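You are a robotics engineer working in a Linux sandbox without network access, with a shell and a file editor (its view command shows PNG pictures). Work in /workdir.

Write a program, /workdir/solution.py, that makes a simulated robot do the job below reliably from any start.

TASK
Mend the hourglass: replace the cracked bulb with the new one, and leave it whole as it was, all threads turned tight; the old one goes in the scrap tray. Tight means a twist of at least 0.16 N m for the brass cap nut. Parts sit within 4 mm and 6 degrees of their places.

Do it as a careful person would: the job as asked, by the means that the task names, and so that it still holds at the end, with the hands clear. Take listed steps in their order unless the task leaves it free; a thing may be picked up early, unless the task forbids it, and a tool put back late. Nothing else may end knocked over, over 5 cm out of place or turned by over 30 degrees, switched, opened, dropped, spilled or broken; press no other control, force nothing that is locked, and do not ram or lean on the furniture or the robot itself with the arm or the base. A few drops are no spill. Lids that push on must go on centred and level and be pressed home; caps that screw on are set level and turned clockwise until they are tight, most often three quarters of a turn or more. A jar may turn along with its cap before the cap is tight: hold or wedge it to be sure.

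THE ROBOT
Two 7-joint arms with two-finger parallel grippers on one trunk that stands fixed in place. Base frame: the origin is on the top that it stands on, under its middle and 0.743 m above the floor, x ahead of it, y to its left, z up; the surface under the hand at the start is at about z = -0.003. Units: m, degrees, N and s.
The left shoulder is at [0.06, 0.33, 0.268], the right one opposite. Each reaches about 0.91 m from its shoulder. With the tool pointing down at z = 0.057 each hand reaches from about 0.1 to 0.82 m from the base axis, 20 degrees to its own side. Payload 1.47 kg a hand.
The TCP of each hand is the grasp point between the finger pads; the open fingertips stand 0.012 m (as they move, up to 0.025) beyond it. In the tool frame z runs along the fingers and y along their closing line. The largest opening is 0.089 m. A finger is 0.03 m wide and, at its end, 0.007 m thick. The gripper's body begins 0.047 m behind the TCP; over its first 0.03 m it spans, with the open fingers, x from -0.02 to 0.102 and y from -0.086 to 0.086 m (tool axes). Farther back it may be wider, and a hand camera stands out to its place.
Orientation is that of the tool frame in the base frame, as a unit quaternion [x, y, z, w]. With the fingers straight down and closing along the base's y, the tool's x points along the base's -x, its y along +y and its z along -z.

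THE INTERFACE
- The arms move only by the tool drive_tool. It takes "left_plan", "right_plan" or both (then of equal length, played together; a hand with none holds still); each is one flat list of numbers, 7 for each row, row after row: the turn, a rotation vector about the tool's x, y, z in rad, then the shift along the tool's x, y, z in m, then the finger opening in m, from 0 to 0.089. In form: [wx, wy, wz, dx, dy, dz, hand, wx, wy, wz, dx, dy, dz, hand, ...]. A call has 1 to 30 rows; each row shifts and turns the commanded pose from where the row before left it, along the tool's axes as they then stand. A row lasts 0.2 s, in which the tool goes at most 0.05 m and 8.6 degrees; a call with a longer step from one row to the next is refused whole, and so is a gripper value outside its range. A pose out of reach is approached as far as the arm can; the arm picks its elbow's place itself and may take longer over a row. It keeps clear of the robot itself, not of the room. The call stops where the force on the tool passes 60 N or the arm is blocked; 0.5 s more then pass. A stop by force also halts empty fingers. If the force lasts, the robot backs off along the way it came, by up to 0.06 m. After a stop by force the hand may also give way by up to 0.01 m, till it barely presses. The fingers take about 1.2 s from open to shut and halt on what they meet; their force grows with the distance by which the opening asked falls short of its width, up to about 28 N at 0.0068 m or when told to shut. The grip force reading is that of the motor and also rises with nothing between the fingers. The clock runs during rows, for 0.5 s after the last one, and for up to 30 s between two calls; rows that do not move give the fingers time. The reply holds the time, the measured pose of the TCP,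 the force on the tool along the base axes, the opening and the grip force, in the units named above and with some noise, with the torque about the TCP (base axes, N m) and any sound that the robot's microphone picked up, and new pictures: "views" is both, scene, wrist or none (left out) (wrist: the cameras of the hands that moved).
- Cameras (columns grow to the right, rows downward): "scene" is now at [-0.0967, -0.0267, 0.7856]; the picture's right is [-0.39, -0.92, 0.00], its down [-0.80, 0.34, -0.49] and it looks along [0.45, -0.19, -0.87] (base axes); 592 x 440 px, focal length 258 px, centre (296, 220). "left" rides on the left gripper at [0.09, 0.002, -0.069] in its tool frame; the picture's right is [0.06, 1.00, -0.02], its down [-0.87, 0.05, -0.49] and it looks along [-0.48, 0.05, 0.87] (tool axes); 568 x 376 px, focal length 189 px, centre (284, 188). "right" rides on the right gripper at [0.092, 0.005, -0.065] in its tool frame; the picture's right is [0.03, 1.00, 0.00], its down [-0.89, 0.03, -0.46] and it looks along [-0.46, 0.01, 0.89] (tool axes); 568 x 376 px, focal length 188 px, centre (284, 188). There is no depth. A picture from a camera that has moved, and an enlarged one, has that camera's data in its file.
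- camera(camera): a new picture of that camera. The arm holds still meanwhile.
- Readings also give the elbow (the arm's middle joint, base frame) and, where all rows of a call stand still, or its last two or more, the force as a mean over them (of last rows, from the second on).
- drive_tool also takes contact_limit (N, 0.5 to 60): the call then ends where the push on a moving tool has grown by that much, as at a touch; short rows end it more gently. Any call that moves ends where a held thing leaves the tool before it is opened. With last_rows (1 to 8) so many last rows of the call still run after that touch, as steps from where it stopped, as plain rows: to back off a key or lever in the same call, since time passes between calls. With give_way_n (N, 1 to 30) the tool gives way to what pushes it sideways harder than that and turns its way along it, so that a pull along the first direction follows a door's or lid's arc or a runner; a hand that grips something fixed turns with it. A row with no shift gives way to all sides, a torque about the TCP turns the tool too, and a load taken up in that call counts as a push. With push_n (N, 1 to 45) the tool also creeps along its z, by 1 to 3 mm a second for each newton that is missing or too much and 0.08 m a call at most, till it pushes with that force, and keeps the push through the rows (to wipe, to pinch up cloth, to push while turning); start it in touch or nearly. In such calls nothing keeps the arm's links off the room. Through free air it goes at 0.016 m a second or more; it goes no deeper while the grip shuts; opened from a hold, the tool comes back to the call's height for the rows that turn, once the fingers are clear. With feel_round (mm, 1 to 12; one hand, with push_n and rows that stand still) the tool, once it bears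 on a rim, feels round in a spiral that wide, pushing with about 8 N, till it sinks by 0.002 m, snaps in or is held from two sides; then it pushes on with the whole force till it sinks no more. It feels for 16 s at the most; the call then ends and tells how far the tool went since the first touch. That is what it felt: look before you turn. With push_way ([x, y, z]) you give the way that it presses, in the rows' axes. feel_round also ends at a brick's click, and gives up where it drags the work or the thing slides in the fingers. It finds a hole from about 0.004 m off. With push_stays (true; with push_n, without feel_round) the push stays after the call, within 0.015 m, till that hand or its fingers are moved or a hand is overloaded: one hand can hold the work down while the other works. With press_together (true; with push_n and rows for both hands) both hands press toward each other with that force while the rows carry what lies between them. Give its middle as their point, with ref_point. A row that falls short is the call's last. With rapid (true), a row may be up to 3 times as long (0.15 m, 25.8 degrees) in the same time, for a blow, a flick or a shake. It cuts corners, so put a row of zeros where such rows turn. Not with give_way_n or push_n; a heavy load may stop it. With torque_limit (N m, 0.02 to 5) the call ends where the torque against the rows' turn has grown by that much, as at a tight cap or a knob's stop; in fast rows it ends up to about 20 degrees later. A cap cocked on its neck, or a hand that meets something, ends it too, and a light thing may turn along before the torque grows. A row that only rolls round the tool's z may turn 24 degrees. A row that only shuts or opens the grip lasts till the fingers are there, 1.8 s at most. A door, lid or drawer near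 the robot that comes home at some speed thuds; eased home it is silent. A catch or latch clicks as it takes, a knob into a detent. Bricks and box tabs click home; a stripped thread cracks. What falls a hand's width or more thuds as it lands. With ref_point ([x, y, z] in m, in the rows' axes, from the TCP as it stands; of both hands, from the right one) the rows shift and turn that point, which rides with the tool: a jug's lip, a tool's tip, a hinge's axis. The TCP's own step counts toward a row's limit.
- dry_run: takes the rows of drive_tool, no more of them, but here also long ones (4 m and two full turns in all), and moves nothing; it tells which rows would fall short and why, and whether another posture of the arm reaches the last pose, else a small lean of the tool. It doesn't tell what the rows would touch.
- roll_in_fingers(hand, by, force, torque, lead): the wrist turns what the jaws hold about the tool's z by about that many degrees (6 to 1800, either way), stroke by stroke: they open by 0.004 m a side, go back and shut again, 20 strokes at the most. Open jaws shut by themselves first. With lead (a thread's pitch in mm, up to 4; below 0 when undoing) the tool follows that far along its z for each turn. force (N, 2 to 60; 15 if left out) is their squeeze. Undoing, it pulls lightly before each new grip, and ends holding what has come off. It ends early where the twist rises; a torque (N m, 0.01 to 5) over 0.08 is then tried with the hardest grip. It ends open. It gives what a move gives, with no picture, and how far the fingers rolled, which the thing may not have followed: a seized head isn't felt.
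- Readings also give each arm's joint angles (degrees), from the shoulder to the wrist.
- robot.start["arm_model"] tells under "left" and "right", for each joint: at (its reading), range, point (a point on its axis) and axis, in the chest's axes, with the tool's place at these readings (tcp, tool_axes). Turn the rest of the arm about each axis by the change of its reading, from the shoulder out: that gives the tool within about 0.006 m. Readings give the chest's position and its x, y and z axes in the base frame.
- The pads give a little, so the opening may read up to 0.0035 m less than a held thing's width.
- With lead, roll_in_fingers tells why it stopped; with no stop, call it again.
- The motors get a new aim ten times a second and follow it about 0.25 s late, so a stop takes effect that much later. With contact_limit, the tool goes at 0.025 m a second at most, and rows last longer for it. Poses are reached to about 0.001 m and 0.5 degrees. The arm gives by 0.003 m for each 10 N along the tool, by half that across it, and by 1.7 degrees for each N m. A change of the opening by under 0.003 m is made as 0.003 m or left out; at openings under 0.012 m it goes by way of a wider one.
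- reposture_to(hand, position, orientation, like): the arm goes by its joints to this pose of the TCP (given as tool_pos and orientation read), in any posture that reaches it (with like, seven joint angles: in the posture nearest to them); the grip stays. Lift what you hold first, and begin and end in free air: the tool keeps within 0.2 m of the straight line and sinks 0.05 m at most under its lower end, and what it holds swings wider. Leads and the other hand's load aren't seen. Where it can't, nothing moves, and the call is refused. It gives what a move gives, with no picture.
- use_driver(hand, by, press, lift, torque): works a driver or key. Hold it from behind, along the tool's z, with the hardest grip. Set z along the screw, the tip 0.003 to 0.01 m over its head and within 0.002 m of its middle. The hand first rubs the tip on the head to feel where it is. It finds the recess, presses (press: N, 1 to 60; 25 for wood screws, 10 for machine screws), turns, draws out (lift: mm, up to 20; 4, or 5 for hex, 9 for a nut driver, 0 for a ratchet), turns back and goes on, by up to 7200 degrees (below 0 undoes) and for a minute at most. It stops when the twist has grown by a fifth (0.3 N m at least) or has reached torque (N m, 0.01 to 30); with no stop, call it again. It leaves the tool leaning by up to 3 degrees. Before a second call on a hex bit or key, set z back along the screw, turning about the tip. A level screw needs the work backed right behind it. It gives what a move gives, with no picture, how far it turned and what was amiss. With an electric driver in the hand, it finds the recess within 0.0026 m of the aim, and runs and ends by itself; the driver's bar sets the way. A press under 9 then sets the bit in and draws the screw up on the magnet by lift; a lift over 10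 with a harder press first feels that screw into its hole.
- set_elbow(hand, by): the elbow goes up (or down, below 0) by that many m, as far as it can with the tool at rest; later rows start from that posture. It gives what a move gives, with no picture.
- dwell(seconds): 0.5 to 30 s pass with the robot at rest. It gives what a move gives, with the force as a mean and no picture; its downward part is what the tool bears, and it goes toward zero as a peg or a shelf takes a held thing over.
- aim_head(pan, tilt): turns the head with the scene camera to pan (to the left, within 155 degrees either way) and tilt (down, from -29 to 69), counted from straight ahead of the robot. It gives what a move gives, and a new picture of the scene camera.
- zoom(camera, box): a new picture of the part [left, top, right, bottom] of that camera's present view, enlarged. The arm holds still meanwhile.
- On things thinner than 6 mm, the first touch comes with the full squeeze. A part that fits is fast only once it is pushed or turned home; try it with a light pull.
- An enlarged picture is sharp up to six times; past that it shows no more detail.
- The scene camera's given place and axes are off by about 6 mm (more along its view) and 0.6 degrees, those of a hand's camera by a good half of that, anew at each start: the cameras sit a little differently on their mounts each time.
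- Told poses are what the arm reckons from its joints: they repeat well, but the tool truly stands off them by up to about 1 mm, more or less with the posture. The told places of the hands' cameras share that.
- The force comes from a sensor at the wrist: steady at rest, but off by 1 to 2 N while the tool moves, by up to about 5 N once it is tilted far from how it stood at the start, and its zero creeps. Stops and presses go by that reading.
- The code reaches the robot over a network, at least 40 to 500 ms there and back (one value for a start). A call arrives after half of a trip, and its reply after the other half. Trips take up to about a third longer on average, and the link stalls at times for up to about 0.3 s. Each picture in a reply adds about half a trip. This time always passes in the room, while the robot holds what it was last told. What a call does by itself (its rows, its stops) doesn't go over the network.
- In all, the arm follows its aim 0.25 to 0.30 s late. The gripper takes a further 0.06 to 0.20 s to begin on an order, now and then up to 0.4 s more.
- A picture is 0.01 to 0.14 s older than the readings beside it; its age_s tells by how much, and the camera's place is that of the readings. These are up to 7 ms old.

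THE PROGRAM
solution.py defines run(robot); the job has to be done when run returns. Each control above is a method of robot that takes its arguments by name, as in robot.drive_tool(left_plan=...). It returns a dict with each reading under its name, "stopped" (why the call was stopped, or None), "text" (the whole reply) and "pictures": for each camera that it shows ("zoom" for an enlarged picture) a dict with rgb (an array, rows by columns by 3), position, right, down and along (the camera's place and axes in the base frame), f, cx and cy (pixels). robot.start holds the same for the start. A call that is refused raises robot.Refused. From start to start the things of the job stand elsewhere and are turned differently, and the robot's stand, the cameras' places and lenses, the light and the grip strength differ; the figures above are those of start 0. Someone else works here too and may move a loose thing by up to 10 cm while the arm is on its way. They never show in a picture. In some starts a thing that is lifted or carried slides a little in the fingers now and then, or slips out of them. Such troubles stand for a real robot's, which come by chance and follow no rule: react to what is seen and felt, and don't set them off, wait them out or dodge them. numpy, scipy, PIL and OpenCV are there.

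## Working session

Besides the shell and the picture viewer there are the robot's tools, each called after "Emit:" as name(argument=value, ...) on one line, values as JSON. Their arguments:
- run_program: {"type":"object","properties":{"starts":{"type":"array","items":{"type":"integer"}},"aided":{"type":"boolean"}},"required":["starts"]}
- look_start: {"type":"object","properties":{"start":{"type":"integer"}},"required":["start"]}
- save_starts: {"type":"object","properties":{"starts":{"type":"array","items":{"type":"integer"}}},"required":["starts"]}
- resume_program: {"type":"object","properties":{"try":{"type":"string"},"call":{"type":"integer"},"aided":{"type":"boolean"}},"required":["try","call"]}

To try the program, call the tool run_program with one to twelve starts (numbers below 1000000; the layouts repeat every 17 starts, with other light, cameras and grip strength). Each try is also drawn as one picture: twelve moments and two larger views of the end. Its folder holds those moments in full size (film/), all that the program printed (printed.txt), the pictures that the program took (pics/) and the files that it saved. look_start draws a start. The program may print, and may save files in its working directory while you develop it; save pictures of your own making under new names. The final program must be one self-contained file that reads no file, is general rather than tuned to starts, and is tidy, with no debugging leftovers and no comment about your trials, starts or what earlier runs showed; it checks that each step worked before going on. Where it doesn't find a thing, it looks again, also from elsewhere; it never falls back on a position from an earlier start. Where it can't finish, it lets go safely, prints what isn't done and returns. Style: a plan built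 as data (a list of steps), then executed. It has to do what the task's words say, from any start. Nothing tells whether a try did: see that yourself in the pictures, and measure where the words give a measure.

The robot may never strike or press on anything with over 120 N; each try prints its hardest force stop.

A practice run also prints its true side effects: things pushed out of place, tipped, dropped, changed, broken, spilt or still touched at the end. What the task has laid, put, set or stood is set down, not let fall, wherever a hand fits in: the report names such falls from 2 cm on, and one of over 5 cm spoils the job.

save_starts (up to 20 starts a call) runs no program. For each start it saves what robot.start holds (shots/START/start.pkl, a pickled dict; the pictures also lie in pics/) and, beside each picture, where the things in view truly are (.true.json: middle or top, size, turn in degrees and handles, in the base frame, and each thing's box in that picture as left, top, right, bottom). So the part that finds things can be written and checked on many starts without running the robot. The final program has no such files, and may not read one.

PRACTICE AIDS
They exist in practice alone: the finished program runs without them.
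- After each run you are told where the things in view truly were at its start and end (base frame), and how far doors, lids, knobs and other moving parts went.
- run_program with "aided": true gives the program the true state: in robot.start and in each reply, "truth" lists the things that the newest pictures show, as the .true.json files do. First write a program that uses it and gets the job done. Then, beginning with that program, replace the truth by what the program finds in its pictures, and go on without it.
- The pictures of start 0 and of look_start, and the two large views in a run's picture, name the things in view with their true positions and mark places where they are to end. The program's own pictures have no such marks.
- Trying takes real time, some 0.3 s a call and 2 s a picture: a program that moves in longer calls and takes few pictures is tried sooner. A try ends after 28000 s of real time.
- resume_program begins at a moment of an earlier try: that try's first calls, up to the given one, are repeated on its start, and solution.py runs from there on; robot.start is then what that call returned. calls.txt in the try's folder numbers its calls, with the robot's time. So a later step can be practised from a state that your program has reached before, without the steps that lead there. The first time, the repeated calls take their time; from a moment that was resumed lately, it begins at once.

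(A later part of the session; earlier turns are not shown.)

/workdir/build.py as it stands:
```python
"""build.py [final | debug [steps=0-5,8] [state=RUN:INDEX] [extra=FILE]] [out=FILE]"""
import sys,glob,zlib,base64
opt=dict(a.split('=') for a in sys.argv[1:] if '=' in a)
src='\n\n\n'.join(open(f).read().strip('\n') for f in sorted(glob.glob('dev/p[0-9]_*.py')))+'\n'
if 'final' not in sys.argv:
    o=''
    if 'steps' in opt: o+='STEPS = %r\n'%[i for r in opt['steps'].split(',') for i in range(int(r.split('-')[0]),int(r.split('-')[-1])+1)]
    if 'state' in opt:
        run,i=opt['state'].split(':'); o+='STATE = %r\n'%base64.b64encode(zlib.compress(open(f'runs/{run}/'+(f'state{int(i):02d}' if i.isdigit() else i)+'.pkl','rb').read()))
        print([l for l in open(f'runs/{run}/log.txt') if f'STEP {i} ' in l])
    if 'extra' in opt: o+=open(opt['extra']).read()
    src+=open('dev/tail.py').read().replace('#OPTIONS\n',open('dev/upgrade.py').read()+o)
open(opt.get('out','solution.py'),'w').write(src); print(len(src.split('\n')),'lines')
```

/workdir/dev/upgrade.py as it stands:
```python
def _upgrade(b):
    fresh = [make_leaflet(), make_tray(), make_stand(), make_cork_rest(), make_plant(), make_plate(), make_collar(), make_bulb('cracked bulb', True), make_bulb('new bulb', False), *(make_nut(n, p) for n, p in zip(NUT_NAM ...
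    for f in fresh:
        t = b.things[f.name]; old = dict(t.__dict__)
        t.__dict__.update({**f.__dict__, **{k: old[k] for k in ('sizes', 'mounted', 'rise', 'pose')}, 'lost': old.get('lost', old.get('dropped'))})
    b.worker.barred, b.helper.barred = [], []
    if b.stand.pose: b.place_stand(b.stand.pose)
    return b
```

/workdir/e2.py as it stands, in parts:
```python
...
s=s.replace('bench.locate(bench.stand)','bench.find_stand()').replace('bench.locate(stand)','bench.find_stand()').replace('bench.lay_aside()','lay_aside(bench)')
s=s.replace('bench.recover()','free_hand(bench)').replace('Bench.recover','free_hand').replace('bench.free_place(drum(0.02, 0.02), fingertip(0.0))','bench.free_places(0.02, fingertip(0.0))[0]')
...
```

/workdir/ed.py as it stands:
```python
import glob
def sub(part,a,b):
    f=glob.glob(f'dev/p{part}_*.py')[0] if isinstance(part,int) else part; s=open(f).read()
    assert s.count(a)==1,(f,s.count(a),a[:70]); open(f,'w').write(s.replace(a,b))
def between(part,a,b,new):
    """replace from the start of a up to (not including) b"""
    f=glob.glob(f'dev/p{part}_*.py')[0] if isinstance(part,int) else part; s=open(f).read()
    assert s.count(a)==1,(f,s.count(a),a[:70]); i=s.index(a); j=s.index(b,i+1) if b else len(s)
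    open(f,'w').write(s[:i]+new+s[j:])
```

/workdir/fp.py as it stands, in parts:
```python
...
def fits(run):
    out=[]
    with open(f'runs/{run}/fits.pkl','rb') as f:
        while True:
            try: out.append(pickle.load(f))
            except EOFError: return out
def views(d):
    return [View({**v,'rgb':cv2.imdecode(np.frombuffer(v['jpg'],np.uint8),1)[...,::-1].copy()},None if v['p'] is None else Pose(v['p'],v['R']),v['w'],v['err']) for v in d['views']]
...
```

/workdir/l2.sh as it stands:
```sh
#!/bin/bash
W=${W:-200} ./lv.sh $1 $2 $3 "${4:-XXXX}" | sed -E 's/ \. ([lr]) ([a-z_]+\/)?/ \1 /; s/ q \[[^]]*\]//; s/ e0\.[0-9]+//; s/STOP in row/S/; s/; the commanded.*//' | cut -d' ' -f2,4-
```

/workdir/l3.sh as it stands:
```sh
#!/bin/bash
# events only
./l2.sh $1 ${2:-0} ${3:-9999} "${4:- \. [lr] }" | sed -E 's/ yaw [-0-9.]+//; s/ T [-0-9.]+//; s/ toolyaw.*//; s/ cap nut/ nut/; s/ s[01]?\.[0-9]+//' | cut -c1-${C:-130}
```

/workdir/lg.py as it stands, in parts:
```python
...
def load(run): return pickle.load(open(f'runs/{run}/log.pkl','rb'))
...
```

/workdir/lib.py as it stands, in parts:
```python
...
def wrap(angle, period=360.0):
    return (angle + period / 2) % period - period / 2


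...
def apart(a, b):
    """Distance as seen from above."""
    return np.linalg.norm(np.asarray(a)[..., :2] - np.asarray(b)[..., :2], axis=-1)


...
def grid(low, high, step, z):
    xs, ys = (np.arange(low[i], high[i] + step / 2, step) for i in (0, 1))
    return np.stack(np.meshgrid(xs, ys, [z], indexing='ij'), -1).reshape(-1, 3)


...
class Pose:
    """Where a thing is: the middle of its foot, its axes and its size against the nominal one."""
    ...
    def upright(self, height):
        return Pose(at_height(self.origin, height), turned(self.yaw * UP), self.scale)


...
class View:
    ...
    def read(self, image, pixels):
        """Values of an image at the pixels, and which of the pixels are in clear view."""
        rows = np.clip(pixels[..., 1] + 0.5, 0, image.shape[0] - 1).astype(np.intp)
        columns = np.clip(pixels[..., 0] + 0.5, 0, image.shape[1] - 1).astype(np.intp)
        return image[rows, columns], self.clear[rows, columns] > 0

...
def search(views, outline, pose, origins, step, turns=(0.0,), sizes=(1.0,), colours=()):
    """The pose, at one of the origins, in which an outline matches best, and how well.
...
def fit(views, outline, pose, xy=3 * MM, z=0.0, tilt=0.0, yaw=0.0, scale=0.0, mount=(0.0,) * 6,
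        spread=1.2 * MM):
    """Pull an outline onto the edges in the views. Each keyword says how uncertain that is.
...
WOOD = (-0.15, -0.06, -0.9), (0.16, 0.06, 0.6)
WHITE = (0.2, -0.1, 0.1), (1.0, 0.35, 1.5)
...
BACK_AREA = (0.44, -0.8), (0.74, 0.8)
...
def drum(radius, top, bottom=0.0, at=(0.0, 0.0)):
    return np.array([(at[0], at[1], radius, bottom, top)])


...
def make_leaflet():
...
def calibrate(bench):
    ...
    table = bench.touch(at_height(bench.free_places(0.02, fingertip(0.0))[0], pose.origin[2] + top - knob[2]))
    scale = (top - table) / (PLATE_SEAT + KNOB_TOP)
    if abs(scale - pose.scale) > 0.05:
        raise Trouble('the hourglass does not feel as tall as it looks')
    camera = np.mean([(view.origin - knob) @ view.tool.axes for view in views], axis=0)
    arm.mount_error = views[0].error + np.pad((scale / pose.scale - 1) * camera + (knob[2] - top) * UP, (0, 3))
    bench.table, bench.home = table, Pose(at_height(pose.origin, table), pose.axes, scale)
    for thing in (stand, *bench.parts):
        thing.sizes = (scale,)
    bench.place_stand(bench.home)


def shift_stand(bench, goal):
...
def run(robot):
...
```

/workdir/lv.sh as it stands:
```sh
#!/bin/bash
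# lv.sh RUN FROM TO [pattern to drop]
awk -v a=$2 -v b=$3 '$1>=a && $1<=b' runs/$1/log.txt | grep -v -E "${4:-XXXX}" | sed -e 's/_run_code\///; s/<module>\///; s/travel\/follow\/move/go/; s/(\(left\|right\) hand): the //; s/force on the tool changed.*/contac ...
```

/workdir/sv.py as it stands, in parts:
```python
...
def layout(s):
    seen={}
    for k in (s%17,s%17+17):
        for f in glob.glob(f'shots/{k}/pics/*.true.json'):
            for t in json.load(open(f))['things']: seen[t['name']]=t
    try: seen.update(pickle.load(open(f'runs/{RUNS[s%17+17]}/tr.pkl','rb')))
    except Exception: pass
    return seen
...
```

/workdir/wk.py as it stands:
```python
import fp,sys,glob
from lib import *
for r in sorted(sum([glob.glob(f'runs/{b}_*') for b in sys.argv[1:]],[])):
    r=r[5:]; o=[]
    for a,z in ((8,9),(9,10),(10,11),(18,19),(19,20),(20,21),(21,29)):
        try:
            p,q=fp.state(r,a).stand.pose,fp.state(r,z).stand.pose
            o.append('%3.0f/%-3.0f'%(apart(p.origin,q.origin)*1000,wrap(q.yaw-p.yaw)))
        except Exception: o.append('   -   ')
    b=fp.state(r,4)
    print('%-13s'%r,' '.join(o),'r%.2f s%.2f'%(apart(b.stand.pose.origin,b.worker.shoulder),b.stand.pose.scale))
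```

Emit:
run_program(starts=[128,130,140,141,142,143,144,145,146,147,148,149], aided=false)

```text
start 128: the program ran to its end; ended at 1771 s after 889 calls; force stops 0; side effects: none; picture: runs/033_start128/film.png
truly, at the start (base frame, m): hourglass stand middle [0.188, -0.239, 0.076], turned -87.0 degrees; new bulb middle [0.323, -0.168, 0.056], turned -95.0 degrees; walnut top plate middle [0.188, -0.239, 0.158], turned -87.0 degrees; brass cap nut middle [0.238, -0.236, 0.162], turned -87.0 degrees; brass cap nut middle [0.161, -0.197, 0.162], turned -87.0 degrees; brass cap nut middle [0.166, -0.283, 0.162], turned -87.0 degrees; cracked bulb middle [0.188, -0.239, 0.075], turned -87.0 degrees; scrap top [0.264, 0.217, -0.004], turned -99.0 degrees; cork rest middle [0.319, -0.025, -0.001], turned -134.0 degrees; leaflet middle [0.609, 0.073, 0.12], turned -108.0 degrees; aloe plant middle [0.649, -0.503, 0.139], turned -89.0 degrees
truly, at the end (base frame, m): hourglass stand middle [0.188, -0.24, 0.076], turned -85.0 degrees; new bulb middle [0.189, -0.239, 0.075], turned -104.0 degrees; cork collar middle [0.189, -0.239, 0.138], turned -82.0 degrees; walnut top plate middle [0.188, -0.24, 0.158], turned -85.0 degrees; brass cap nut middle [0.237, -0.235, 0.162], turned -3.0 degrees; brass cap nut middle [0.16, -0.199, 0.162], turned 9.0 degrees; brass cap nut middle [0.167, -0.284, 0.162], turned -42.0 degrees; cracked bulb middle [0.262, 0.218, 0.06], turned 62.0 degrees; scrap top [0.264, 0.217, -0.004], turned -99.0 degrees; aloe plant middle [0.649, -0.503, 0.139], turned -89.0 degrees
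T87 the other hand does not get to the base
forced hold: None
The hourglass is mended.

start 130: the program ran to its end; ended at 1589 s after 735 calls; force stops 0; side effects: none; picture: runs/033_start130/film.png
truly, at the start (base frame, m): hourglass stand middle [0.359, -0.049, 0.089], turned -79.0 degrees; new bulb middle [0.4, 0.176, 0.068], turned 154.0 degrees; walnut top plate middle [0.359, -0.049, 0.178], turned -79.0 degrees; brass cap nut middle [0.412, -0.039, 0.183], turned -79.0 degrees; brass cap nut middle [0.324, -0.009, 0.183], turned -79.0 degrees; brass cap nut middle [0.342, -0.1, 0.183], turned -79.0 degrees; cracked bulb middle [0.359, -0.049, 0.088], turned -79.0 degrees; scrap top [0.301, 0.346, 0.002], turned -75.0 degrees; leaflet middle [0.559, 0.285, 0.125], turned -88.0 degrees; cork rest middle [0.301, 0.167, 0.006], turned -92.0 degrees
truly, at the end (base frame, m): hourglass stand middle [0.361, -0.051, 0.089], turned -79.0 degrees; new bulb middle [0.361, -0.051, 0.088], turned -84.0 degrees; cork collar middle [0.362, -0.051, 0.156], turned -78.0 degrees; walnut top plate middle [0.361, -0.05, 0.178], turned -79.0 degrees; brass cap nut middle [0.413, -0.04, 0.183], turned 19.0 degrees; brass cap nut middle [0.325, -0.01, 0.183], turned 15.0 degrees; brass cap nut middle [0.343, -0.101, 0.183], turned -7.0 degrees; cracked bulb middle [0.299, 0.35, 0.072], turned -25.0 degrees; scrap top [0.301, 0.346, 0.002], turned -75.0 degrees; leaflet middle [0.559, 0.285, 0.125], turned -88.0 degrees; scrap tray middle [0.301, 0.346, 0.014], turned -75.0 degrees
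The hourglass is mended.

start 140: the program ran to its end; ended at 1462 s after 670 calls; force stops 0; side effects: none; picture: runs/033_start140/film.png
truly, at the start (base frame, m): 
truly, at the end (base frame, m): 
forced hold: None
The hourglass is mended.

start 141: the program ran to its end; ended at 1637 s after 795 calls; force stops 0; side effects: none; picture: runs/033_start141/film.png
truly, at the start (base frame, m): hourglass stand middle [0.227, -0.201, 0.083], turned -92.0 degrees; new bulb middle [0.264, -0.041, 0.062], turned -114.0 degrees; walnut top plate middle [0.227, -0.201, 0.17], turned -92.0 degrees; brass cap nut middle [0.279, -0.202, 0.174], turned -92.0 degrees; brass cap nut middle [0.202, -0.155, 0.174], turned -92.0 degrees; brass cap nut middle [0.199, -0.245, 0.174], turned -92.0 degrees; cracked bulb middle [0.227, -0.201, 0.082], turned -92.0 degrees; scrap top [0.314, 0.29, -0.003], turned -109.0 degrees; leaflet middle [0.6, 0.013, 0.125], turned -93.0 degrees; cork rest middle [0.319, 0.092, 0.001], turned -102.0 degrees; aloe plant middle [0.599, -0.476, 0.141], turned -97.0 degrees
truly, at the end (base frame, m): hourglass stand middle [0.228, -0.2, 0.083], turned -92.0 degrees; new bulb middle [0.227, -0.2, 0.082], turned 118.0 degrees; cork collar middle [0.227, -0.199, 0.148], turned -93.0 degrees; walnut top plate middle [0.228, -0.2, 0.17], turned -92.0 degrees; brass cap nut middle [0.28, -0.202, 0.174], turned -127.0 degrees; brass cap nut middle [0.203, -0.154, 0.174], turned 110.0 degrees; brass cap nut middle [0.2, -0.244, 0.174], turned 114.0 degrees; cracked bulb middle [0.323, 0.291, 0.065], turned -44.0 degrees; scrap top [0.314, 0.29, -0.003], turned -109.0 degrees; aloe plant middle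 [0.599, -0.476, 0.141], turned -97.0 degrees; scrap tray middle [0.314, 0.29, 0.009], turned -109.0 degrees
forced hold: None
T284 the top plate slipped out of the fingers
The hourglass is mended.

start 142: the program ran to its end; ended at 1760 s after 773 calls; force stops 0; side effects: none; picture: runs/033_start142/film.png
truly, at the start (base frame, m): hourglass stand middle [0.162, 0.108, 0.081], turned -69.0 degrees; new bulb middle [0.328, 0.286, 0.06], turned 122.0 degrees; walnut top plate middle [0.162, 0.108, 0.169], turned -69.0 degrees; brass cap nut middle [0.211, 0.127, 0.173], turned -69.0 degrees; brass cap nut middle [0.12, 0.141, 0.173], turned -69.0 degrees; brass cap nut middle [0.154, 0.056, 0.173], turned -69.0 degrees; cracked bulb middle [0.162, 0.108, 0.08], turned -69.0 degrees; scrap top [0.28, 0.475, -0.005], turned -90.0 degrees; leaflet middle [0.482, 0.275, 0.119], turned -93.0 degrees; cork rest middle [0.313, 0.204, -0.001], turned -88.0 degrees; scrap tray middle [0.28, 0.475, 0.007], turned -90.0 degrees
truly, at the end (base frame, m): hourglass stand middle [0.164, 0.106, 0.081], turned -68.0 degrees; new bulb middle [0.164, 0.105, 0.08], turned 34.0 degrees; cork collar middle [0.164, 0.106, 0.147], turned -60.0 degrees; walnut top plate middle [0.164, 0.107, 0.169], turned -68.0 degrees; brass cap nut middle [0.213, 0.125, 0.173], turned -164.0 degrees; brass cap nut middle [0.122, 0.138, 0.173], turned -143.0 degrees; brass cap nut middle [0.156, 0.053, 0.173], turned 144.0 degrees; cracked bulb middle [0.286, 0.47, 0.064], turned -3.0 degrees; scrap top [0.28, 0.475, -0.005], turned -90.0 degrees; leaflet middle [0.482, 0.275, 0.119], turned -93.0 degrees; cork rest middle [0.313, 0.204, -0.001], turned -88.0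 degrees; aloe plant middle [0.597, -0.257, 0.139], turned -95.0 degrees
forced hold: None
T342 the new bulb is no longer where it was seen
T360 the new bulb is no longer where it was seen
T382 the new bulb is no longer where it was seen
The hourglass is mended.

start 143: the program ran to its end; ended at 1564 s after 675 calls; force stops 0; side effects: none; picture: runs/033_start143/film.png
truly, at the start (base frame, m): hourglass stand middle [0.288, 0.044, 0.083], turned -69.0 degrees; new bulb middle [0.359, 0.287, 0.062], turned 169.0 degrees; walnut top plate middle [0.288, 0.044, 0.172], turned -69.0 degrees; brass cap nut middle [0.338, 0.063, 0.177], turned -69.0 degrees; brass cap nut middle [0.247, 0.078, 0.177], turned -69.0 degrees; brass cap nut middle [0.28, -0.008, 0.177], turned -69.0 degrees; cracked bulb middle [0.288, 0.044, 0.083], turned -69.0 degrees; scrap top [0.238, 0.472, -0.003], turned -85.0 degrees; leaflet middle [0.535, 0.27, 0.121], turned -86.0 degrees; cork rest middle [0.247, 0.248, 0.001], turned 89.0 degrees
truly, at the end (base frame, m): hourglass stand middle [0.289, 0.044, 0.083], turned -68.0 degrees; new bulb middle [0.289, 0.043, 0.083], turned -69.0 degrees; walnut top plate middle [0.289, 0.043, 0.172], turned -68.0 degrees; brass cap nut middle [0.338, 0.063, 0.177], turned 146.0 degrees; brass cap nut middle [0.247, 0.076, 0.177], turned -139.0 degrees; brass cap nut middle [0.281, -0.009, 0.177], turned -65.0 degrees; cracked bulb middle [0.239, 0.47, 0.066], turned 8.0 degrees; scrap top [0.238, 0.472, -0.003], turned -85.0 degrees; leaflet middle [0.535, 0.27, 0.121], turned -86.0 degrees; cork rest middle [0.247, 0.248, 0.001], turned 89.0 degrees; aloe plant middle [0.602, -0.262, 0.14], turned -91.0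 degrees
forced hold: None
The hourglass is mended.

start 144: the program ran to its end; ended at 1494 s after 718 calls; force stops 0; side effects: none; picture: runs/033_start144/film.png
truly, at the start (base frame, m): hourglass stand middle [0.159, -0.041, 0.077], turned -125.0 degrees; new bulb middle [0.103, 0.127, 0.056], turned -158.0 degrees; walnut top plate middle [0.159, -0.041, 0.161], turned -125.0 degrees; brass cap nut middle [0.201, -0.07, 0.165], turned -125.0 degrees; brass cap nut middle [0.163, 0.009, 0.165], turned -125.0 degrees; brass cap nut middle [0.113, -0.063, 0.165], turned -125.0 degrees; scrap top [0.237, 0.463, -0.005], turned -82.0 degrees; leaflet middle [0.543, 0.359, 0.13], turned -90.0 degrees; cork rest middle [0.235, 0.285, -0.002], turned -62.0 degrees; aloe plant middle [0.569, -0.25, 0.138], turned -93.0 degrees
truly, at the end (base frame, m): hourglass stand middle [0.158, -0.042, 0.077], turned -127.0 degrees; new bulb middle [0.159, -0.042, 0.076], turned -169.0 degrees; cork collar middle [0.159, -0.043, 0.139], turned -129.0 degrees; walnut top plate middle [0.159, -0.041, 0.161], turned -127.0 degrees; brass cap nut middle [0.199, -0.073, 0.165], turned 52.0 degrees; brass cap nut middle [0.165, 0.008, 0.165], turned 60.0 degrees; brass cap nut middle [0.112, -0.062, 0.165], turned 67.0 degrees; cracked bulb middle [0.239, 0.458, 0.06], turned 5.0 degrees; scrap top [0.237, 0.463, -0.005], turned -82.0 degrees; leaflet middle [0.543, 0.359, 0.13], turned -90.0 degrees; aloe plant middle [0.569, -0.25, 0.138], turned -93.0 degrees; cork rest middle [0.235, 0.285, -0.002], turned -62.0 degrees
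T361 the top plate is no longer where it was seen
The hourglass is mended.

start 145: the program ran to its end; ended at 1549 s after 768 calls; force stops 0; side effects: none; picture: runs/033_start145/film.png
truly, at the start (base frame, m): hourglass stand middle [0.188, -0.239, 0.076], turned -87.0 degrees; new bulb middle [0.323, -0.168, 0.056], turned -95.0 degrees; walnut top plate middle [0.188, -0.239, 0.158], turned -87.0 degrees; brass cap nut middle [0.238, -0.236, 0.162], turned -87.0 degrees; brass cap nut middle [0.161, -0.197, 0.162], turned -87.0 degrees; brass cap nut middle [0.166, -0.283, 0.162], turned -87.0 degrees; cracked bulb middle [0.188, -0.239, 0.075], turned -87.0 degrees; scrap top [0.264, 0.217, -0.004], turned -99.0 degrees; cork rest middle [0.319, -0.025, -0.001], turned -134.0 degrees
truly, at the end (base frame, m): hourglass stand middle [0.188, -0.24, 0.076], turned -87.0 degrees; new bulb middle [0.189, -0.24, 0.075], turned -96.0 degrees; cork collar middle [0.189, -0.239, 0.138], turned -79.0 degrees; walnut top plate middle [0.187, -0.239, 0.158], turned -87.0 degrees; brass cap nut middle [0.237, -0.237, 0.162], turned 13.0 degrees; brass cap nut middle [0.161, -0.198, 0.162], turned 1.0 degrees; brass cap nut middle [0.166, -0.284, 0.162], turned -81.0 degrees; cracked bulb middle [0.262, 0.218, 0.06], turned -61.0 degrees; scrap top [0.264, 0.217, -0.004], turned -99.0 degrees; aloe plant middle [0.649, -0.503, 0.139], turned -89.0 degrees; scrap tray middle [0.264, 0.217, 0.008], turned -99.0 degrees
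The hourglass is mended.

start 146: the program ran to its end; ended at 1644 s after 782 calls; force stops 0; side effects: none; picture: runs/033_start146/film.png
truly, at the start (base frame, m): hourglass stand middle [0.321, -0.139, 0.09], turned -66.0 degrees; new bulb middle [0.258, 0.085, 0.068], turned 100.0 degrees; walnut top plate middle [0.321, -0.139, 0.182], turned -66.0 degrees; brass cap nut middle [0.371, -0.117, 0.187], turned -66.0 degrees; brass cap nut middle [0.276, -0.107, 0.187], turned -66.0 degrees; brass cap nut middle [0.315, -0.194, 0.187], turned -66.0 degrees; cracked bulb middle [0.321, -0.139, 0.089], turned -66.0 degrees; scrap top [0.297, 0.377, 0.0], turned -80.0 degrees; leaflet middle [0.519, 0.192, 0.133], turned -90.0 degrees; cork rest middle [0.31, 0.176, 0.004], turned -116.0 degrees
truly, at the end (base frame, m): hourglass stand middle [0.32, -0.137, 0.09], turned -67.0 degrees; new bulb middle [0.32, -0.138, 0.089], turned 114.0 degrees; cork collar middle [0.321, -0.138, 0.159], turned -62.0 degrees; walnut top plate middle [0.32, -0.138, 0.182], turned -66.0 degrees; brass cap nut middle [0.371, -0.116, 0.187], turned 15.0 degrees; brass cap nut middle [0.276, -0.104, 0.187], turned 105.0 degrees; brass cap nut middle [0.314, -0.192, 0.187], turned 5.0 degrees; cracked bulb middle [0.297, 0.375, 0.072], turned -20.0 degrees; scrap top [0.297, 0.377, 0.0], turned -80.0 degrees; aloe plant middle [0.636, -0.33, 0.143], turned -91.0 degrees; leaflet middle [0.528, 0.196, 0.133], turned -88.0 degrees; scrap tray middle [0.297, 0.377, 0.012], turned -80.0 degrees
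forced hold: None
T348 the cork collar is no longer where it was seen
The hourglass is mended.

start 147: the program ran to its end; ended at 1479 s after 752 calls; force stops 0; side effects: none; picture: runs/033_start147/film.png
truly, at the start (base frame, m): hourglass stand middle [0.359, -0.049, 0.089], turned -79.0 degrees; new bulb middle [0.4, 0.176, 0.068], turned 154.0 degrees; walnut top plate middle [0.359, -0.049, 0.178], turned -79.0 degrees; brass cap nut middle [0.412, -0.039, 0.183], turned -79.0 degrees; brass cap nut middle [0.324, -0.009, 0.183], turned -79.0 degrees; brass cap nut middle [0.342, -0.1, 0.183], turned -79.0 degrees; cracked bulb middle [0.359, -0.049, 0.088], turned -79.0 degrees; scrap top [0.301, 0.346, 0.002], turned -75.0 degrees; leaflet middle [0.559, 0.285, 0.125], turned -88.0 degrees; cork rest middle [0.301, 0.167, 0.006], turned -92.0 degrees
truly, at the end (base frame, m): hourglass stand middle [0.358, -0.048, 0.089], turned -79.0 degrees; new bulb middle [0.359, -0.047, 0.088], turned -79.0 degrees; walnut top plate middle [0.358, -0.048, 0.178], turned -79.0 degrees; brass cap nut middle [0.41, -0.037, 0.183], turned 18.0 degrees; brass cap nut middle [0.323, -0.008, 0.183], turned 8.0 degrees; brass cap nut middle [0.341, -0.098, 0.183], turned 27.0 degrees; cracked bulb middle [0.301, 0.352, 0.072], turned -32.0 degrees; scrap top [0.301, 0.346, 0.002], turned -75.0 degrees; leaflet middle [0.559, 0.285, 0.125], turned -88.0 degrees; scrap tray middle [0.301, 0.346, 0.014], turned -75.0 degrees
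forced hold: None
T306 the cracked bulb slipped out of the fingers
T420 the top plate slipped out of the fingers
The hourglass is mended.

start 148: the program ran to its end; ended at 1481 s after 672 calls; force stops 0; side effects: none; picture: runs/033_start148/film.png
truly, at the start (base frame, m): hourglass stand middle [0.21, -0.053, 0.084], turned -139.0 degrees; new bulb middle [0.395, 0.128, 0.063], turned -61.0 degrees; walnut top plate middle [0.21, -0.053, 0.171], turned -139.0 degrees; brass cap nut middle [0.244, -0.093, 0.175], turned -139.0 degrees; brass cap nut middle [0.227, -0.004, 0.175], turned -139.0 degrees; brass cap nut middle [0.159, -0.063, 0.175], turned -139.0 degrees; scrap top [0.292, 0.404, -0.001], turned -84.0 degrees; leaflet middle [0.626, 0.238, 0.123], turned -82.0 degrees; cork rest middle [0.298, 0.18, 0.003], turned -90.0 degrees
truly, at the end (base frame, m): hourglass stand middle [0.21, -0.054, 0.084], turned -139.0 degrees; new bulb middle [0.211, -0.053, 0.083], turned -139.0 degrees; cork collar middle [0.211, -0.053, 0.149], turned 118.0 degrees; walnut top plate middle [0.21, -0.053, 0.171], turned -138.0 degrees; brass cap nut middle [0.244, -0.093, 0.175], turned 41.0 degrees; brass cap nut middle [0.226, -0.004, 0.175], turned -67.0 degrees; brass cap nut middle [0.159, -0.064, 0.175], turned -84.0 degrees; cracked bulb middle [0.288, 0.4, 0.067], turned -18.0 degrees; scrap top [0.292, 0.404, -0.001], turned -84.0 degrees; aloe plant middle [0.658, -0.326, 0.142], turned -90.0 degrees; scrap tray middle [0.292, 0.404, 0.01], turned -84.0 degrees; leaflet middle [0.626, 0.238, 0.123], turned -82.0 degrees
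forced hold: None
T267 the cracked bulb slipped out of the fingers
The hourglass is mended.

start 149: the program ran to its end; ended at 1293 s after 660 calls; force stops 0; side effects: none; picture: runs/033_start149/film.png
truly, at the start (base frame, m): hourglass stand middle [0.282, -0.145, 0.082], turned -146.0 degrees; new bulb middle [0.115, -0.048, 0.061], turned 4.0 degrees; walnut top plate middle [0.282, -0.145, 0.168], turned -146.0 degrees; brass cap nut middle [0.311, -0.188, 0.173], turned -146.0 degrees; brass cap nut middle [0.305, -0.098, 0.173], turned -146.0 degrees; brass cap nut middle [0.23, -0.149, 0.173], turned -146.0 degrees; cracked bulb middle [0.282, -0.145, 0.081], turned -146.0 degrees; scrap top [0.267, 0.211, -0.003], turned -108.0 degrees; leaflet middle [0.572, 0.002, 0.124], turned -82.0 degrees; cork rest middle [0.323, 0.012, 0.001], turned -117.0 degrees
truly, at the end (base frame, m): hourglass stand middle [0.281, -0.144, 0.082], turned -147.0 degrees; new bulb middle [0.282, -0.145, 0.081], turned -40.0 degrees; cork collar middle [0.281, -0.145, 0.146], turned -138.0 degrees; walnut top plate middle [0.281, -0.144, 0.168], turned -147.0 degrees; brass cap nut middle [0.31, -0.188, 0.173], turned 20.0 degrees; brass cap nut middle [0.305, -0.097, 0.173], turned -52.0 degrees; brass cap nut middle [0.229, -0.147, 0.173], turned -40.0 degrees; cracked bulb middle [0.263, 0.218, 0.064], turned -59.0 degrees; scrap top [0.267, 0.211, -0.003], turned -108.0 degrees
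forced hold: None
The hourglass is mended.
```

```bash
cd /workdir; mkdir -p dev/old9; cp dev/p[1-8]_*.py dev/old9/; ./l3.sh 033_start142 325 405 | grep -v "match stand" | cut -c1-120; python wk.py 033; python wk.py 030 | head -3; grep "spot leaflet\|spot plant" runs/033_start146/log.txt; sed -n '/^def make_leaflet/,/^def make_plant/p' dev/p4_things.py | head -16; python - <<'E'
import re,numpy as np
for l in open('runs/033_start146/log.txt'):
    m=re.search(r'\. [lr] (\S+) \d+ \[([^\]]+)\] (tw\S+)',l)
    if m:
        p=np.array(m.group(2).split(),float)
        if p[0]>.38 and p[1]>-0.05 and p[2]<.33: print(l.split()[0],m.group(1),p,m.group(3))
E
```

```text
336 spot new bulb .06 [ .316 .29 -.009] 
340 fit match new bulb .35 [ .3269 .2799 -.0037] y0.0 t0.0 moved [ 6.9 3.9 -.7] 
342 fit match new bulb .46 [ .333 .2814 -.003 ] y0.0 t0.0 moved [6.2 1.5 . ] 
342 TROUBLE the new bulb is no longer where it was seen
353 spot new bulb .07 [ .3169 .2879 -.009 ] 
358 fit match new bulb .42 [ .3284 .2825 -.0057] y0.0 t0.0 moved [ 1.5 2.6 -2.7] 
360 fit match new bulb .37 [ .3334 .2893 -.003 ] y0.0 t0.0 moved [5.1 6.9 . ] 
360 TROUBLE the new bulb is no longer where it was seen
373 spot new bulb .05 [ .3304 .2845 -.009 ] 
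377 fit match new bulb .47 [ .3281 .2825 -.0068] y0.0 t0.0 moved [-.2 .1 -3.8] 
382 fit match new bulb .48 [ .3336 .2815 -.003 ] y0.0 t0.0 moved [ 5.4 -1. . ] 
382 TROUBLE the new bulb is no longer where it was seen
393 spot new bulb .09 [ .3241 .2845 -.009 ] 
398 fit match new bulb .83 [ .3287 .2857 -.0084] y0.0 t0.0 moved [4.5 1.1 .6] 
400 fit match new bulb .87 [ .3286 .2856 -.009 ] y0.0 t0.0 moved [-.1 -.1 . ] 
033_start128    3/2     3/2     5/2     2/-4    5/-2    3/-2    1/2   r0.49 s0.95
033_start130    0/-0    1/1     1/1     2/0     2/-1    1/0     3/-1  r0.48 s1.03
033_start140    0/-0    1/-0    1/2     1/-0    0/0     1/1     1/2   r0.39 s1.00
033_start141    0/1     0/-1    2/1     3/1     3/2     1/-0    1/1   r0.56 s1.01
033_start142    0/0     1/0     1/0     0/-1    1/1     2/-1    3/0   r0.28 s1.02
033_start143    0/0     1/0     0/0     2/-2    1/0     1/0     1/2   r0.37 s1.02
033_start144    0/0     1/-1    1/2     1/0     1/1     1/-1    1/-1  r0.41 s0.97
033_start145    1/1     0/-1    1/1     2/-4    1/7     3/-2    1/0   r0.45 s0.95
033_start146    0/-0    1/-0    1/0     1/-1    1/2     1/-1    1/0   r0.54 s1.06
033_start147    0/0     2/-2    3/3     1/-0    1/2     2/-2    2/-2  r0.48 s1.03
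033_start148    1/-0    2/-0    3/1     0/0     1/0     2/-1    1/1   r0.41 s1.01
033_start149    0/-0    1/-1    2/1     1/0     1/-1    1/-0    0/0   r0.52 s1.00
030_start122    0/-0    0/-0    0/0     0/-0    0/0     1/0      -    r0.53 s1.08
030_start128    1/-0    0/0     0/0      -       -       -       -    r0.46 s0.95
030_start130    0/0     0/0     0/0     1/-2    1/-0    0/-0     -    r0.48 s1.03
   9   12.0 spot leaflet 0.50 [ 0.512  0.208 -0.003] s0.95 
   9   12.0 spot plant 0.14 [ 0.632 -0.344 -0.003] s1.00 
def make_leaflet():
    face = [(0, -205, 259), (-94, -205, 0), (-94, 205, 0), (0, 205, 259), (0, -205, 259)]
    paper = np.array([(0.094 * (up - 1), y, 0.259 * up)
                      for up in (0.1, 0.35, 0.6, 0.85) for y in np.linspace(-0.18, 0.18, 6)])
    bulk = [drum(0.028, top, at=(x, y)) for y in np.linspace(-0.19, 0.19, 11)
            for x, top in ((-0.072, 0.12), (-0.035, 0.21), (0.0, 0.265), (0.06, 0.16))]
    return Thing('leaflet', wires(face, 14), np.vstack(bulk), turns=range(-32, 33, 4), sizes=(0.95, 1, 1.05, 1.1),
                 colours=[(WHITE, paper)], area=BACK_AREA, step=0.012, sure=0.25)


def make_plant():
253 travel/follow/move [0.3813 0.5258 0.0484] tw8
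254 lower/settle/move [0.3801 0.5254 0.0444] tw8
255 set_down/lower/creep [0.3807 0.525  0.0236] tw8
256 set_down/lower/creep [0.3806 0.5249 0.0236] tw8
257 set_down/_lg/let_go [0.3806 0.5249 0.0236] tw8
258 rise/follow/move [0.3808 0.5242 0.0477] tw8
259 rise/follow/move [0.3821 0.524  0.2498] tw8
260 rise/follow/move [0.383  0.524  0.2746] tw8
261 straighten/straighten/reposture [0.3818 0.5235 0.2747] tw8
347 reach_for/settle/move [0.3807 0.5251 0.0405] tw16
349 rise/follow/move [0.3815 0.5249 0.2706] tw16
360 travel/follow/move [0.3806 0.5262 0.0854] tw88
363 straighten/straighten/reposture [0.3802 0.526  0.275 ] tw88
367 travel/follow/move [0.4755 0.5803 0.2972] tw-1
```

```bash
cd /workdir; grep "set_down/_lg" runs/033_start146/log.txt | cut -c1-90; ./l2.sh 033_start146 360 392 | cut -c1-130; ls runs/033_start146/film | head -20; python - <<'E'
import json,glob
for f in glob.glob('shots/27/*scene*.true.json')+glob.glob('shots/27/pics/*scene*.true.json'):
    d=json.load(open(f)); d=d if isinstance(d,list) else d.get('things',d)
    print([t for t in d if 'leaflet' in str(t)[:60]])
E
```

```text
 136  299.9   . l set_down/_lg/let_go 2 [ 0.4853 -0.0743  0.0237] tw-24 F [0.8, 0.0, 0.0] 
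 180  407.9   . l set_down/_lg/let_go 2 [ 0.2157 -0.0148  0.0222] tw-40 F [0.2, 0.0, -0.3]
 220  515.7   . l set_down/_lg/let_go 2 [0.3506 0.0147 0.0217] tw-112 F [-0.4, -0.2, -0.1]
 240  551.5   . l set_down/_lg/let_go 2 [ 0.1546 -0.1042  0.0409] tw0 F [-0.4, 0.3, 0.0] T
 257  593.4   . l set_down/_lg/let_go 2 [0.3806 0.5249 0.0236] tw8 F [-0.3, 0.2, 0.1] T 0.
 280  646.4   . l set_down/_lg/let_go 2 [0.2974 0.3747 0.1265] tw-0 F [0.0, 0.0, -0.1] T -
360 l go 27 [.3806 .5262 .0854] tw88 F [.0,0.0,0.4] T .01 w .0512
362 l follow/move 6 [.38 .5254 .2752] tw88 F [.2,0.1,0.4] T .0 w .0512
363 l straighten/reposture 0 [.3802 .526 .275 ] tw88 F [.2,0.3,0.4] T .0 w .0512
364 l go 15 [.3794 .5251 .083 ] tw-96 F [.2,0.3,0.1] T -.01 w .0512
365 fit match cork collar .10 [ .3701 .537 -.0039] y99.4 t0.0 s1.064 moved [-10.2 11.7 -.7] 
366 l follow/move 6 [.3791 .5248 .2501] tw-96 F [.0,0.2,0.5] T .0 w .0512
367 l go 9 [.4755 .5803 .2972] tw-1 F [.1,0.1,0.0] T -.01 w .0884
369 l go 12 [.285 .5798 .2964] tw103 F [.1,0.4,0.7] T .0 w .0884
370 sight cork collar .66 [ .3713 .5733 -.0032] t0
371 l go 10 [.3713 .5732 .0831] tw96 F [-.7,0.3,0.2] T .0 w .0884
373 l go 11 [.3715 .573 .0832] tw-88 F [-.3,0.0,-.1] T -.01 w .0884
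375 l go 3 [.3703 .5742 .0831] tw-88 F [-.2,0.2,-.1] T -.01 w .0884
377 l go 11 [.3709 .5746 .0839] tw89 F [.2,0.1,0.1] T -.02 w .0884
378 fit match cork collar .85 [ .3711 .575 -.0043] y0.0 t0.0 s1.064 moved [ .1 . -1.1] 
378 examine cork collar True .82 [ .3711 .575 -.0032] t0 h-113 
379 l go 8 [.3712 .5746 .0406] tw1 F [-.3,0.3,0.7] T .0 w .0512
380 fit match cork collar .86 [ .3721 .5758 -.0032] y120.0 t0.0 s1.064 moved [1.1 .8 . ] 
381 l reach_for/creep 5 [.3711 .5746 .0232] tw1 F [-.1,-.2,0.3] T -.01 w .0512
382 l pick/close_on 2 [.3712 .5746 .0235] tw1 F [.0,-.1,0.5] T -.01 w .038
383 l lift/creep 7 [.3711 .5747 .0446] tw1 F [.1,0.5,0.3] T -.01 w .038
384 l go 30 [.3683 .2487 .2377] tw0 F [-.1,0.1,0.3] T -.01 w .038
385 l go 30 [ .3447 -.0997 .2387] tw25 F [.2,0.0,0.5] T .0 w .038
386 l go 4 [ .3241 -.1403 .2265] tw25 F [-.4,0.1,0.3] T -.01 w .038
387 l lower/creep 3 [ .3241 -.1405 .2153] tw25 F [-.2,0.1,0.4] T -.02 w .038
388 l settle/move 1 [ .322 -.1392 .2157] tw25 F [-.4,0.4,0.6] T .0 w .038
389 l settle/move 1 [ .3209 -.1394 .2153] tw25 F [-.2,0.2,0.5] T -.01 w .038
390 l lower/creep 30 [ .3216 -.14 .1814] tw25 F [-.2,0.3,0.6] T -.01 w .038 S 26 contact
391 l lower/creep 9 [ .3216 -.1401 .1813] tw25 F [-.2,0.6,0.8] T -.01 w .038 S 4 contact
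391 lowered .9
392 l _lg/let_go 2 [ .3216 -.1402 .1812] tw25 F [-.2,0.5,-.1] T -.02 w .0512
00_0s.png
01_46s.png
02_101s.png
03_151s.png
04_247s.png
05_385s.png
06_598s.png
07_783s.png
08_967s.png
09_1131s.png
10_1402s.png
11_1644s.png
[{'name': 'leaflet', 'centre': [0.519, 0.193, 0.133], 'size': [0.435, 0.2, 0.275], 'yaw': -90.0, 'tilt': 0, 'foot_top_z': [-0.004, 0.271], 'box': [177, 98, 338, 215]}]
```

```bash
cd /workdir; cat > g3.py <<'E'
import glob,re,numpy as np,sv
R={}
for f in sorted(glob.glob('runs/02[235679]_*/log.txt')+glob.glob('runs/03[03]_*/log.txt')):
    n=int(f.split('start')[1].split('/')[0])
    m=re.findall(r'spot leaflet (\S+) \[([^\]]+)\] s(\S+)',open(f).read())
    if m: R.setdefault(n%17,[]).append((n,float(m[-1][0]),np.array(m[-1][1].split(),float),float(m[-1][2])))
for k in sorted(R):
    T=sv.layout(17+k)
    if 'leaflet' not in T: continue
    t=T['leaflet']; s=t['size'][0]/.41
    print(k,'stand %.2f leaf %.2f h %.3f d %.3f'%(T['hourglass stand']['size'][0]/.136,s,t['size'][2]/s,t['size'][1]/s),' | '.join('%.2f %.2f %d,%d'%(sc,z,*(1e3*(p[:2]-t['centre'][:2]))) for n,sc,p,z in R[k]))
E
python g3.py
```

```text
0 stand 1.02 leaf 0.98 h 0.260 d 0.188 0.52 0.95 -1,1 | 0.52 0.95 -1,1 | 0.55 0.95 -1,12 | 0.50 0.95 -12,1 | 0.56 0.95 -1,1 | 0.57 0.95 -1,1 | 0.53 1.00 -1,1
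1 stand 0.93 leaf 0.97 h 0.259 d 0.188 0.56 1.00 30,-15 | 0.52 0.95 6,-3 | 0.51 0.95 -5,9 | 0.48 0.95 6,9 | 0.52 0.95 -5,-3 | 0.49 0.95 -5,-3
2 stand 1.04 leaf 0.99 h 0.259 d 0.188 0.39 1.00 3,2 | 0.45 0.95 -9,-9 | 0.52 1.00 3,2 | 0.49 0.95 -9,-21 | 0.47 1.00 3,15
3 stand 1.08 leaf 0.95 h 0.259 d 0.188 0.50 0.95 -6,-6 | 0.53 0.95 6,-6 | 0.50 0.95 6,-6 | 0.50 0.95 -6,-6 | 0.49 0.95 -6,-6 | 0.47 0.95 -6,6
5 stand 1.01 leaf 1.02 h 0.260 d 0.188 0.54 1.00 -4,-9 | 0.55 1.00 -4,3 | 0.47 1.00 8,15 | 0.49 1.00 -4,3
6 stand 1.01 leaf 0.99 h 0.259 d 0.187 0.44 1.00 30,-19 | 0.45 1.00 42,5 | 0.51 1.05 54,16 | 0.43 1.05 30,5 | 0.46 1.00 42,-7
7 stand 1.02 leaf 0.99 h 0.259 d 0.188 0.49 1.00 25,-2 | 0.51 1.00 36,10 | 0.50 1.00 25,10 | 0.46 0.95 1,-14
8 stand 0.97 leaf 1.08 h 0.259 d 0.188 0.46 1.10 17,17 | 0.45 1.10 28,5 | 0.47 1.00 -7,-7 | 0.44 1.05 -7,-18
9 stand 0.95 leaf 0.99 h 0.259 d 0.188 0.49 0.95 -13,-8 | 0.48 0.95 -13,-8 | 0.47 0.95 -13,-8 | 0.42 0.95 -13,-8 | 0.47 0.95 -13,-8 | 0.45 0.95 -13,-8 | 0.50 1.00 47,-8
10 stand 1.07 leaf 1.06 h 0.259 d 0.189 0.50 1.05 -7,-9 | 0.54 1.05 -7,-9 | 0.48 1.05 5,3 | 0.50 0.95 -7,14
11 stand 1.03 leaf 0.98 h 0.259 d 0.188 0.53 0.95 1,-4 | 0.50 0.95 1,-4 | 0.54 0.95 1,-4 | 0.54 0.95 1,-4 | 0.52 1.00 1,-4
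12 stand 1.00 leaf 0.99 h 0.259 d 0.188 0.42 0.95 -6,-5 | 0.50 0.95 -6,6 | 0.52 1.00 -6,-5 | 0.37 0.95 -6,-5
13 stand 1.00 leaf 1.01 h 0.259 d 0.188 0.60 0.95 -11,-10 | 0.58 1.00 0,2 | 0.61 1.00 0,2 | 0.57 1.00 0,14 | 0.57 1.00 -11,14
14 stand 0.95 leaf 0.99 h 0.260 d 0.188 0.55 1.00 3,2 | 0.62 0.95 -9,2 | 0.59 1.00 3,-10 | 0.52 0.95 -9,-10
15 stand 1.07 leaf 1.03 h 0.259 d 0.189 0.45 1.05 32,12 | 0.47 1.00 -4,-11 | 0.47 0.95 -16,-11 | 0.45 1.00 -4,1 | 0.48 0.95 -4,12
16 stand 0.96 leaf 0.98 h 0.259 d 0.188 0.49 0.95 -3,11 | 0.47 0.95 -3,-1 | 0.49 1.00 44,-1 | 0.49 1.00 33,-1
```

```bash
cd /workdir; nproc; cat > g4.py <<'E'
import glob,sys,numpy as np,sv,pickle
from fp import *
from multiprocessing import Pool
def one(run):
    n=int(run.split('start')[1]); T=sv.layout(17+n%17)
    if 'leaflet' not in T: return None
    t=T['leaflet']
    with open(f'runs/{run}/fits.pkl','rb') as f: d=pickle.load(f)
    if d['tag']!='spot leaflet': return None
    V=views(d); L=make_leaflet(); out=[]
    front=np.array([(-.112,y,0) for y in np.linspace(-.18,.18,6)]); ends=np.array([(x,y,0) for x in(-.085,-.06,-.035) for y in (-.225,.225)])
    P=grid(*L.area,L.step,-.003); P=P[apart(P,t['centre'])<.12]
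    for col in (L.colours[:1],L.colours[:1]+[(WOOD,front)],L.colours[:1]+[(WOOD,np.vstack([front,ends]))]):
        p,s=search(V,L.outline,Pose(np.array([0,0,-.003]),np.eye(3)),P,L.step,L.turns,L.sizes,col)
        out.append([s,*(1e3*(p.origin[:2]-t['centre'][:2])),100*(p.scale-t['size'][0]/.41),wrap(p.yaw-t['yaw']-90)])
    p,s=fit(V,L.outline,p,xy=.01,yaw=3,scale=.04,z=.005,spread=.012)
    out.append([s,*(1e3*(p.origin[:2]-t['centre'][:2])),100*(p.scale-t['size'][0]/.41),wrap(p.yaw-t['yaw']-90)])
    return out
runs=[r[5:] for r in sorted(glob.glob('runs/02[3569]_*')+glob.glob('runs/03[03]_*'))]
with Pool(6) as p: R=np.array([r for r in p.map(one,runs) if r])
np.set_printoptions(precision=2)
for k in range(R.shape[1]): print(k,'min',R[:,k].min(0),'mean',R[:,k].mean(0),'sd',R[:,k].std(0),'max',R[:,k].max(0))
E
OMP_NUM_THREADS=1 timeout 560 python g4.py
```

```text
2
0 min [  0.37 -16.   -21.   -11.1   -5.  ] mean [ 0.5   2.6  -0.63 -1.79 -0.21] sd [ 0.05 16.46  8.65  2.98  2.02] max [ 0.62 54.   17.    5.73  4.  ]
1 min [  0.17 -16.   -26.   -11.1   -4.  ] mean [ 0.43 -4.94 -2.51 -2.22  0.36] sd [0.09 5.82 9.46 2.57 1.76] max [ 0.57  8.   26.    2.2   4.  ]
2 min [  0.17 -15.   -47.    -4.27  -5.  ] mean [ 0.35 -2.71 -3.03 -0.    0.07] sd [ 0.07  7.6  11.97  3.85  1.94] max [ 0.54 30.   26.   13.41  4.  ]
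3 min [  0.24 -10.25 -49.96  -3.79  -4.72] mean [ 0.5  -0.32 -3.41 -0.06  0.05] sd [ 0.08  6.11 11.01  3.6   0.78] max [ 0.67 27.05 32.29 13.22  1.76]
```

```bash
cd /workdir; python - <<'E'
from ed import *
sub(4,'''    bulk = [drum(0.028, top, at=(x, y)) for y in np.linspace(-0.19, 0.19, 11)''','''    before = np.array([(-0.112, y, 0.0) for y in np.linspace(-0.19, 0.19, 12)])
    bulk = [drum(0.028, top, at=(x, y)) for y in np.linspace(-0.21, 0.21, 12)''')
sub(4,"colours=[(WHITE, paper)], area=BACK_AREA, step=0.012, sure=0.25)","colours=[(WHITE, paper), (WOOD, before)], area=BACK_AREA, step=0.012, sure=0.13)")
sub(8,'''        thing.sizes = (scale,)
''','''        thing.sizes = (scale,)
    for thing in bench.on_table:
        thing.pose = thing.pose and thing.pose.upright(table)
''')
E
python build.py final out=lib.py; cat > g5.py <<'E'
import glob,sys,numpy as np,sv,pickle
from fp import *
from multiprocessing import Pool
def one(run):
    n=int(run.split('start')[1]); T=sv.layout(17+n%17)
    if 'leaflet' not in T: return None
    t=T['leaflet']
    with open(f'runs/{run}/fits.pkl','rb') as f: d=pickle.load(f)
    V=views(d); L=make_leaflet()
    p,s=search(V,L.outline,Pose(np.array([0,0,-.003]),np.eye(3)),grid(*L.area,L.step,-.003),L.step,L.turns,L.sizes,L.colours)
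    return [s,*(1e3*(p.origin[:2]-t['centre'][:2])),100*(p.scale-t['size'][0]/.41),wrap(p.yaw-t['yaw']-90),n]
runs=[r[5:] for r in sorted(glob.glob('runs/02[3569]_*')+glob.glob('runs/03[03]_*'))]
with Pool(2) as p: R=np.array([r for r in p.map(one,runs) if r])
np.set_printoptions(precision=2); print(len(R),'min',R.min(0),'sd',R.std(0),'max',R.max(0)); print(R[R[:,0].argsort()[:5]])
E
OMP_NUM_THREADS=1 timeout 570 python g5.py
```

```text
2062 lines
70 min [  0.16 -16.   -43.   -11.1   -8.     0.  ] sd [ 0.09  6.74  9.86  3.02  1.85 39.16] max [  0.57  15.    15.    10.73   4.   149.  ]
[[  0.16   6.     5.     0.73  -1.   108.  ]
 [  0.19   6.   -43.    10.73  -1.   142.  ]
 [  0.22  15.   -10.     0.98   0.   133.  ]
 [  0.22 -11.   -14.     0.73  -8.   143.  ]
 [  0.22   3.     3.     0.73   4.   104.  ]]
```

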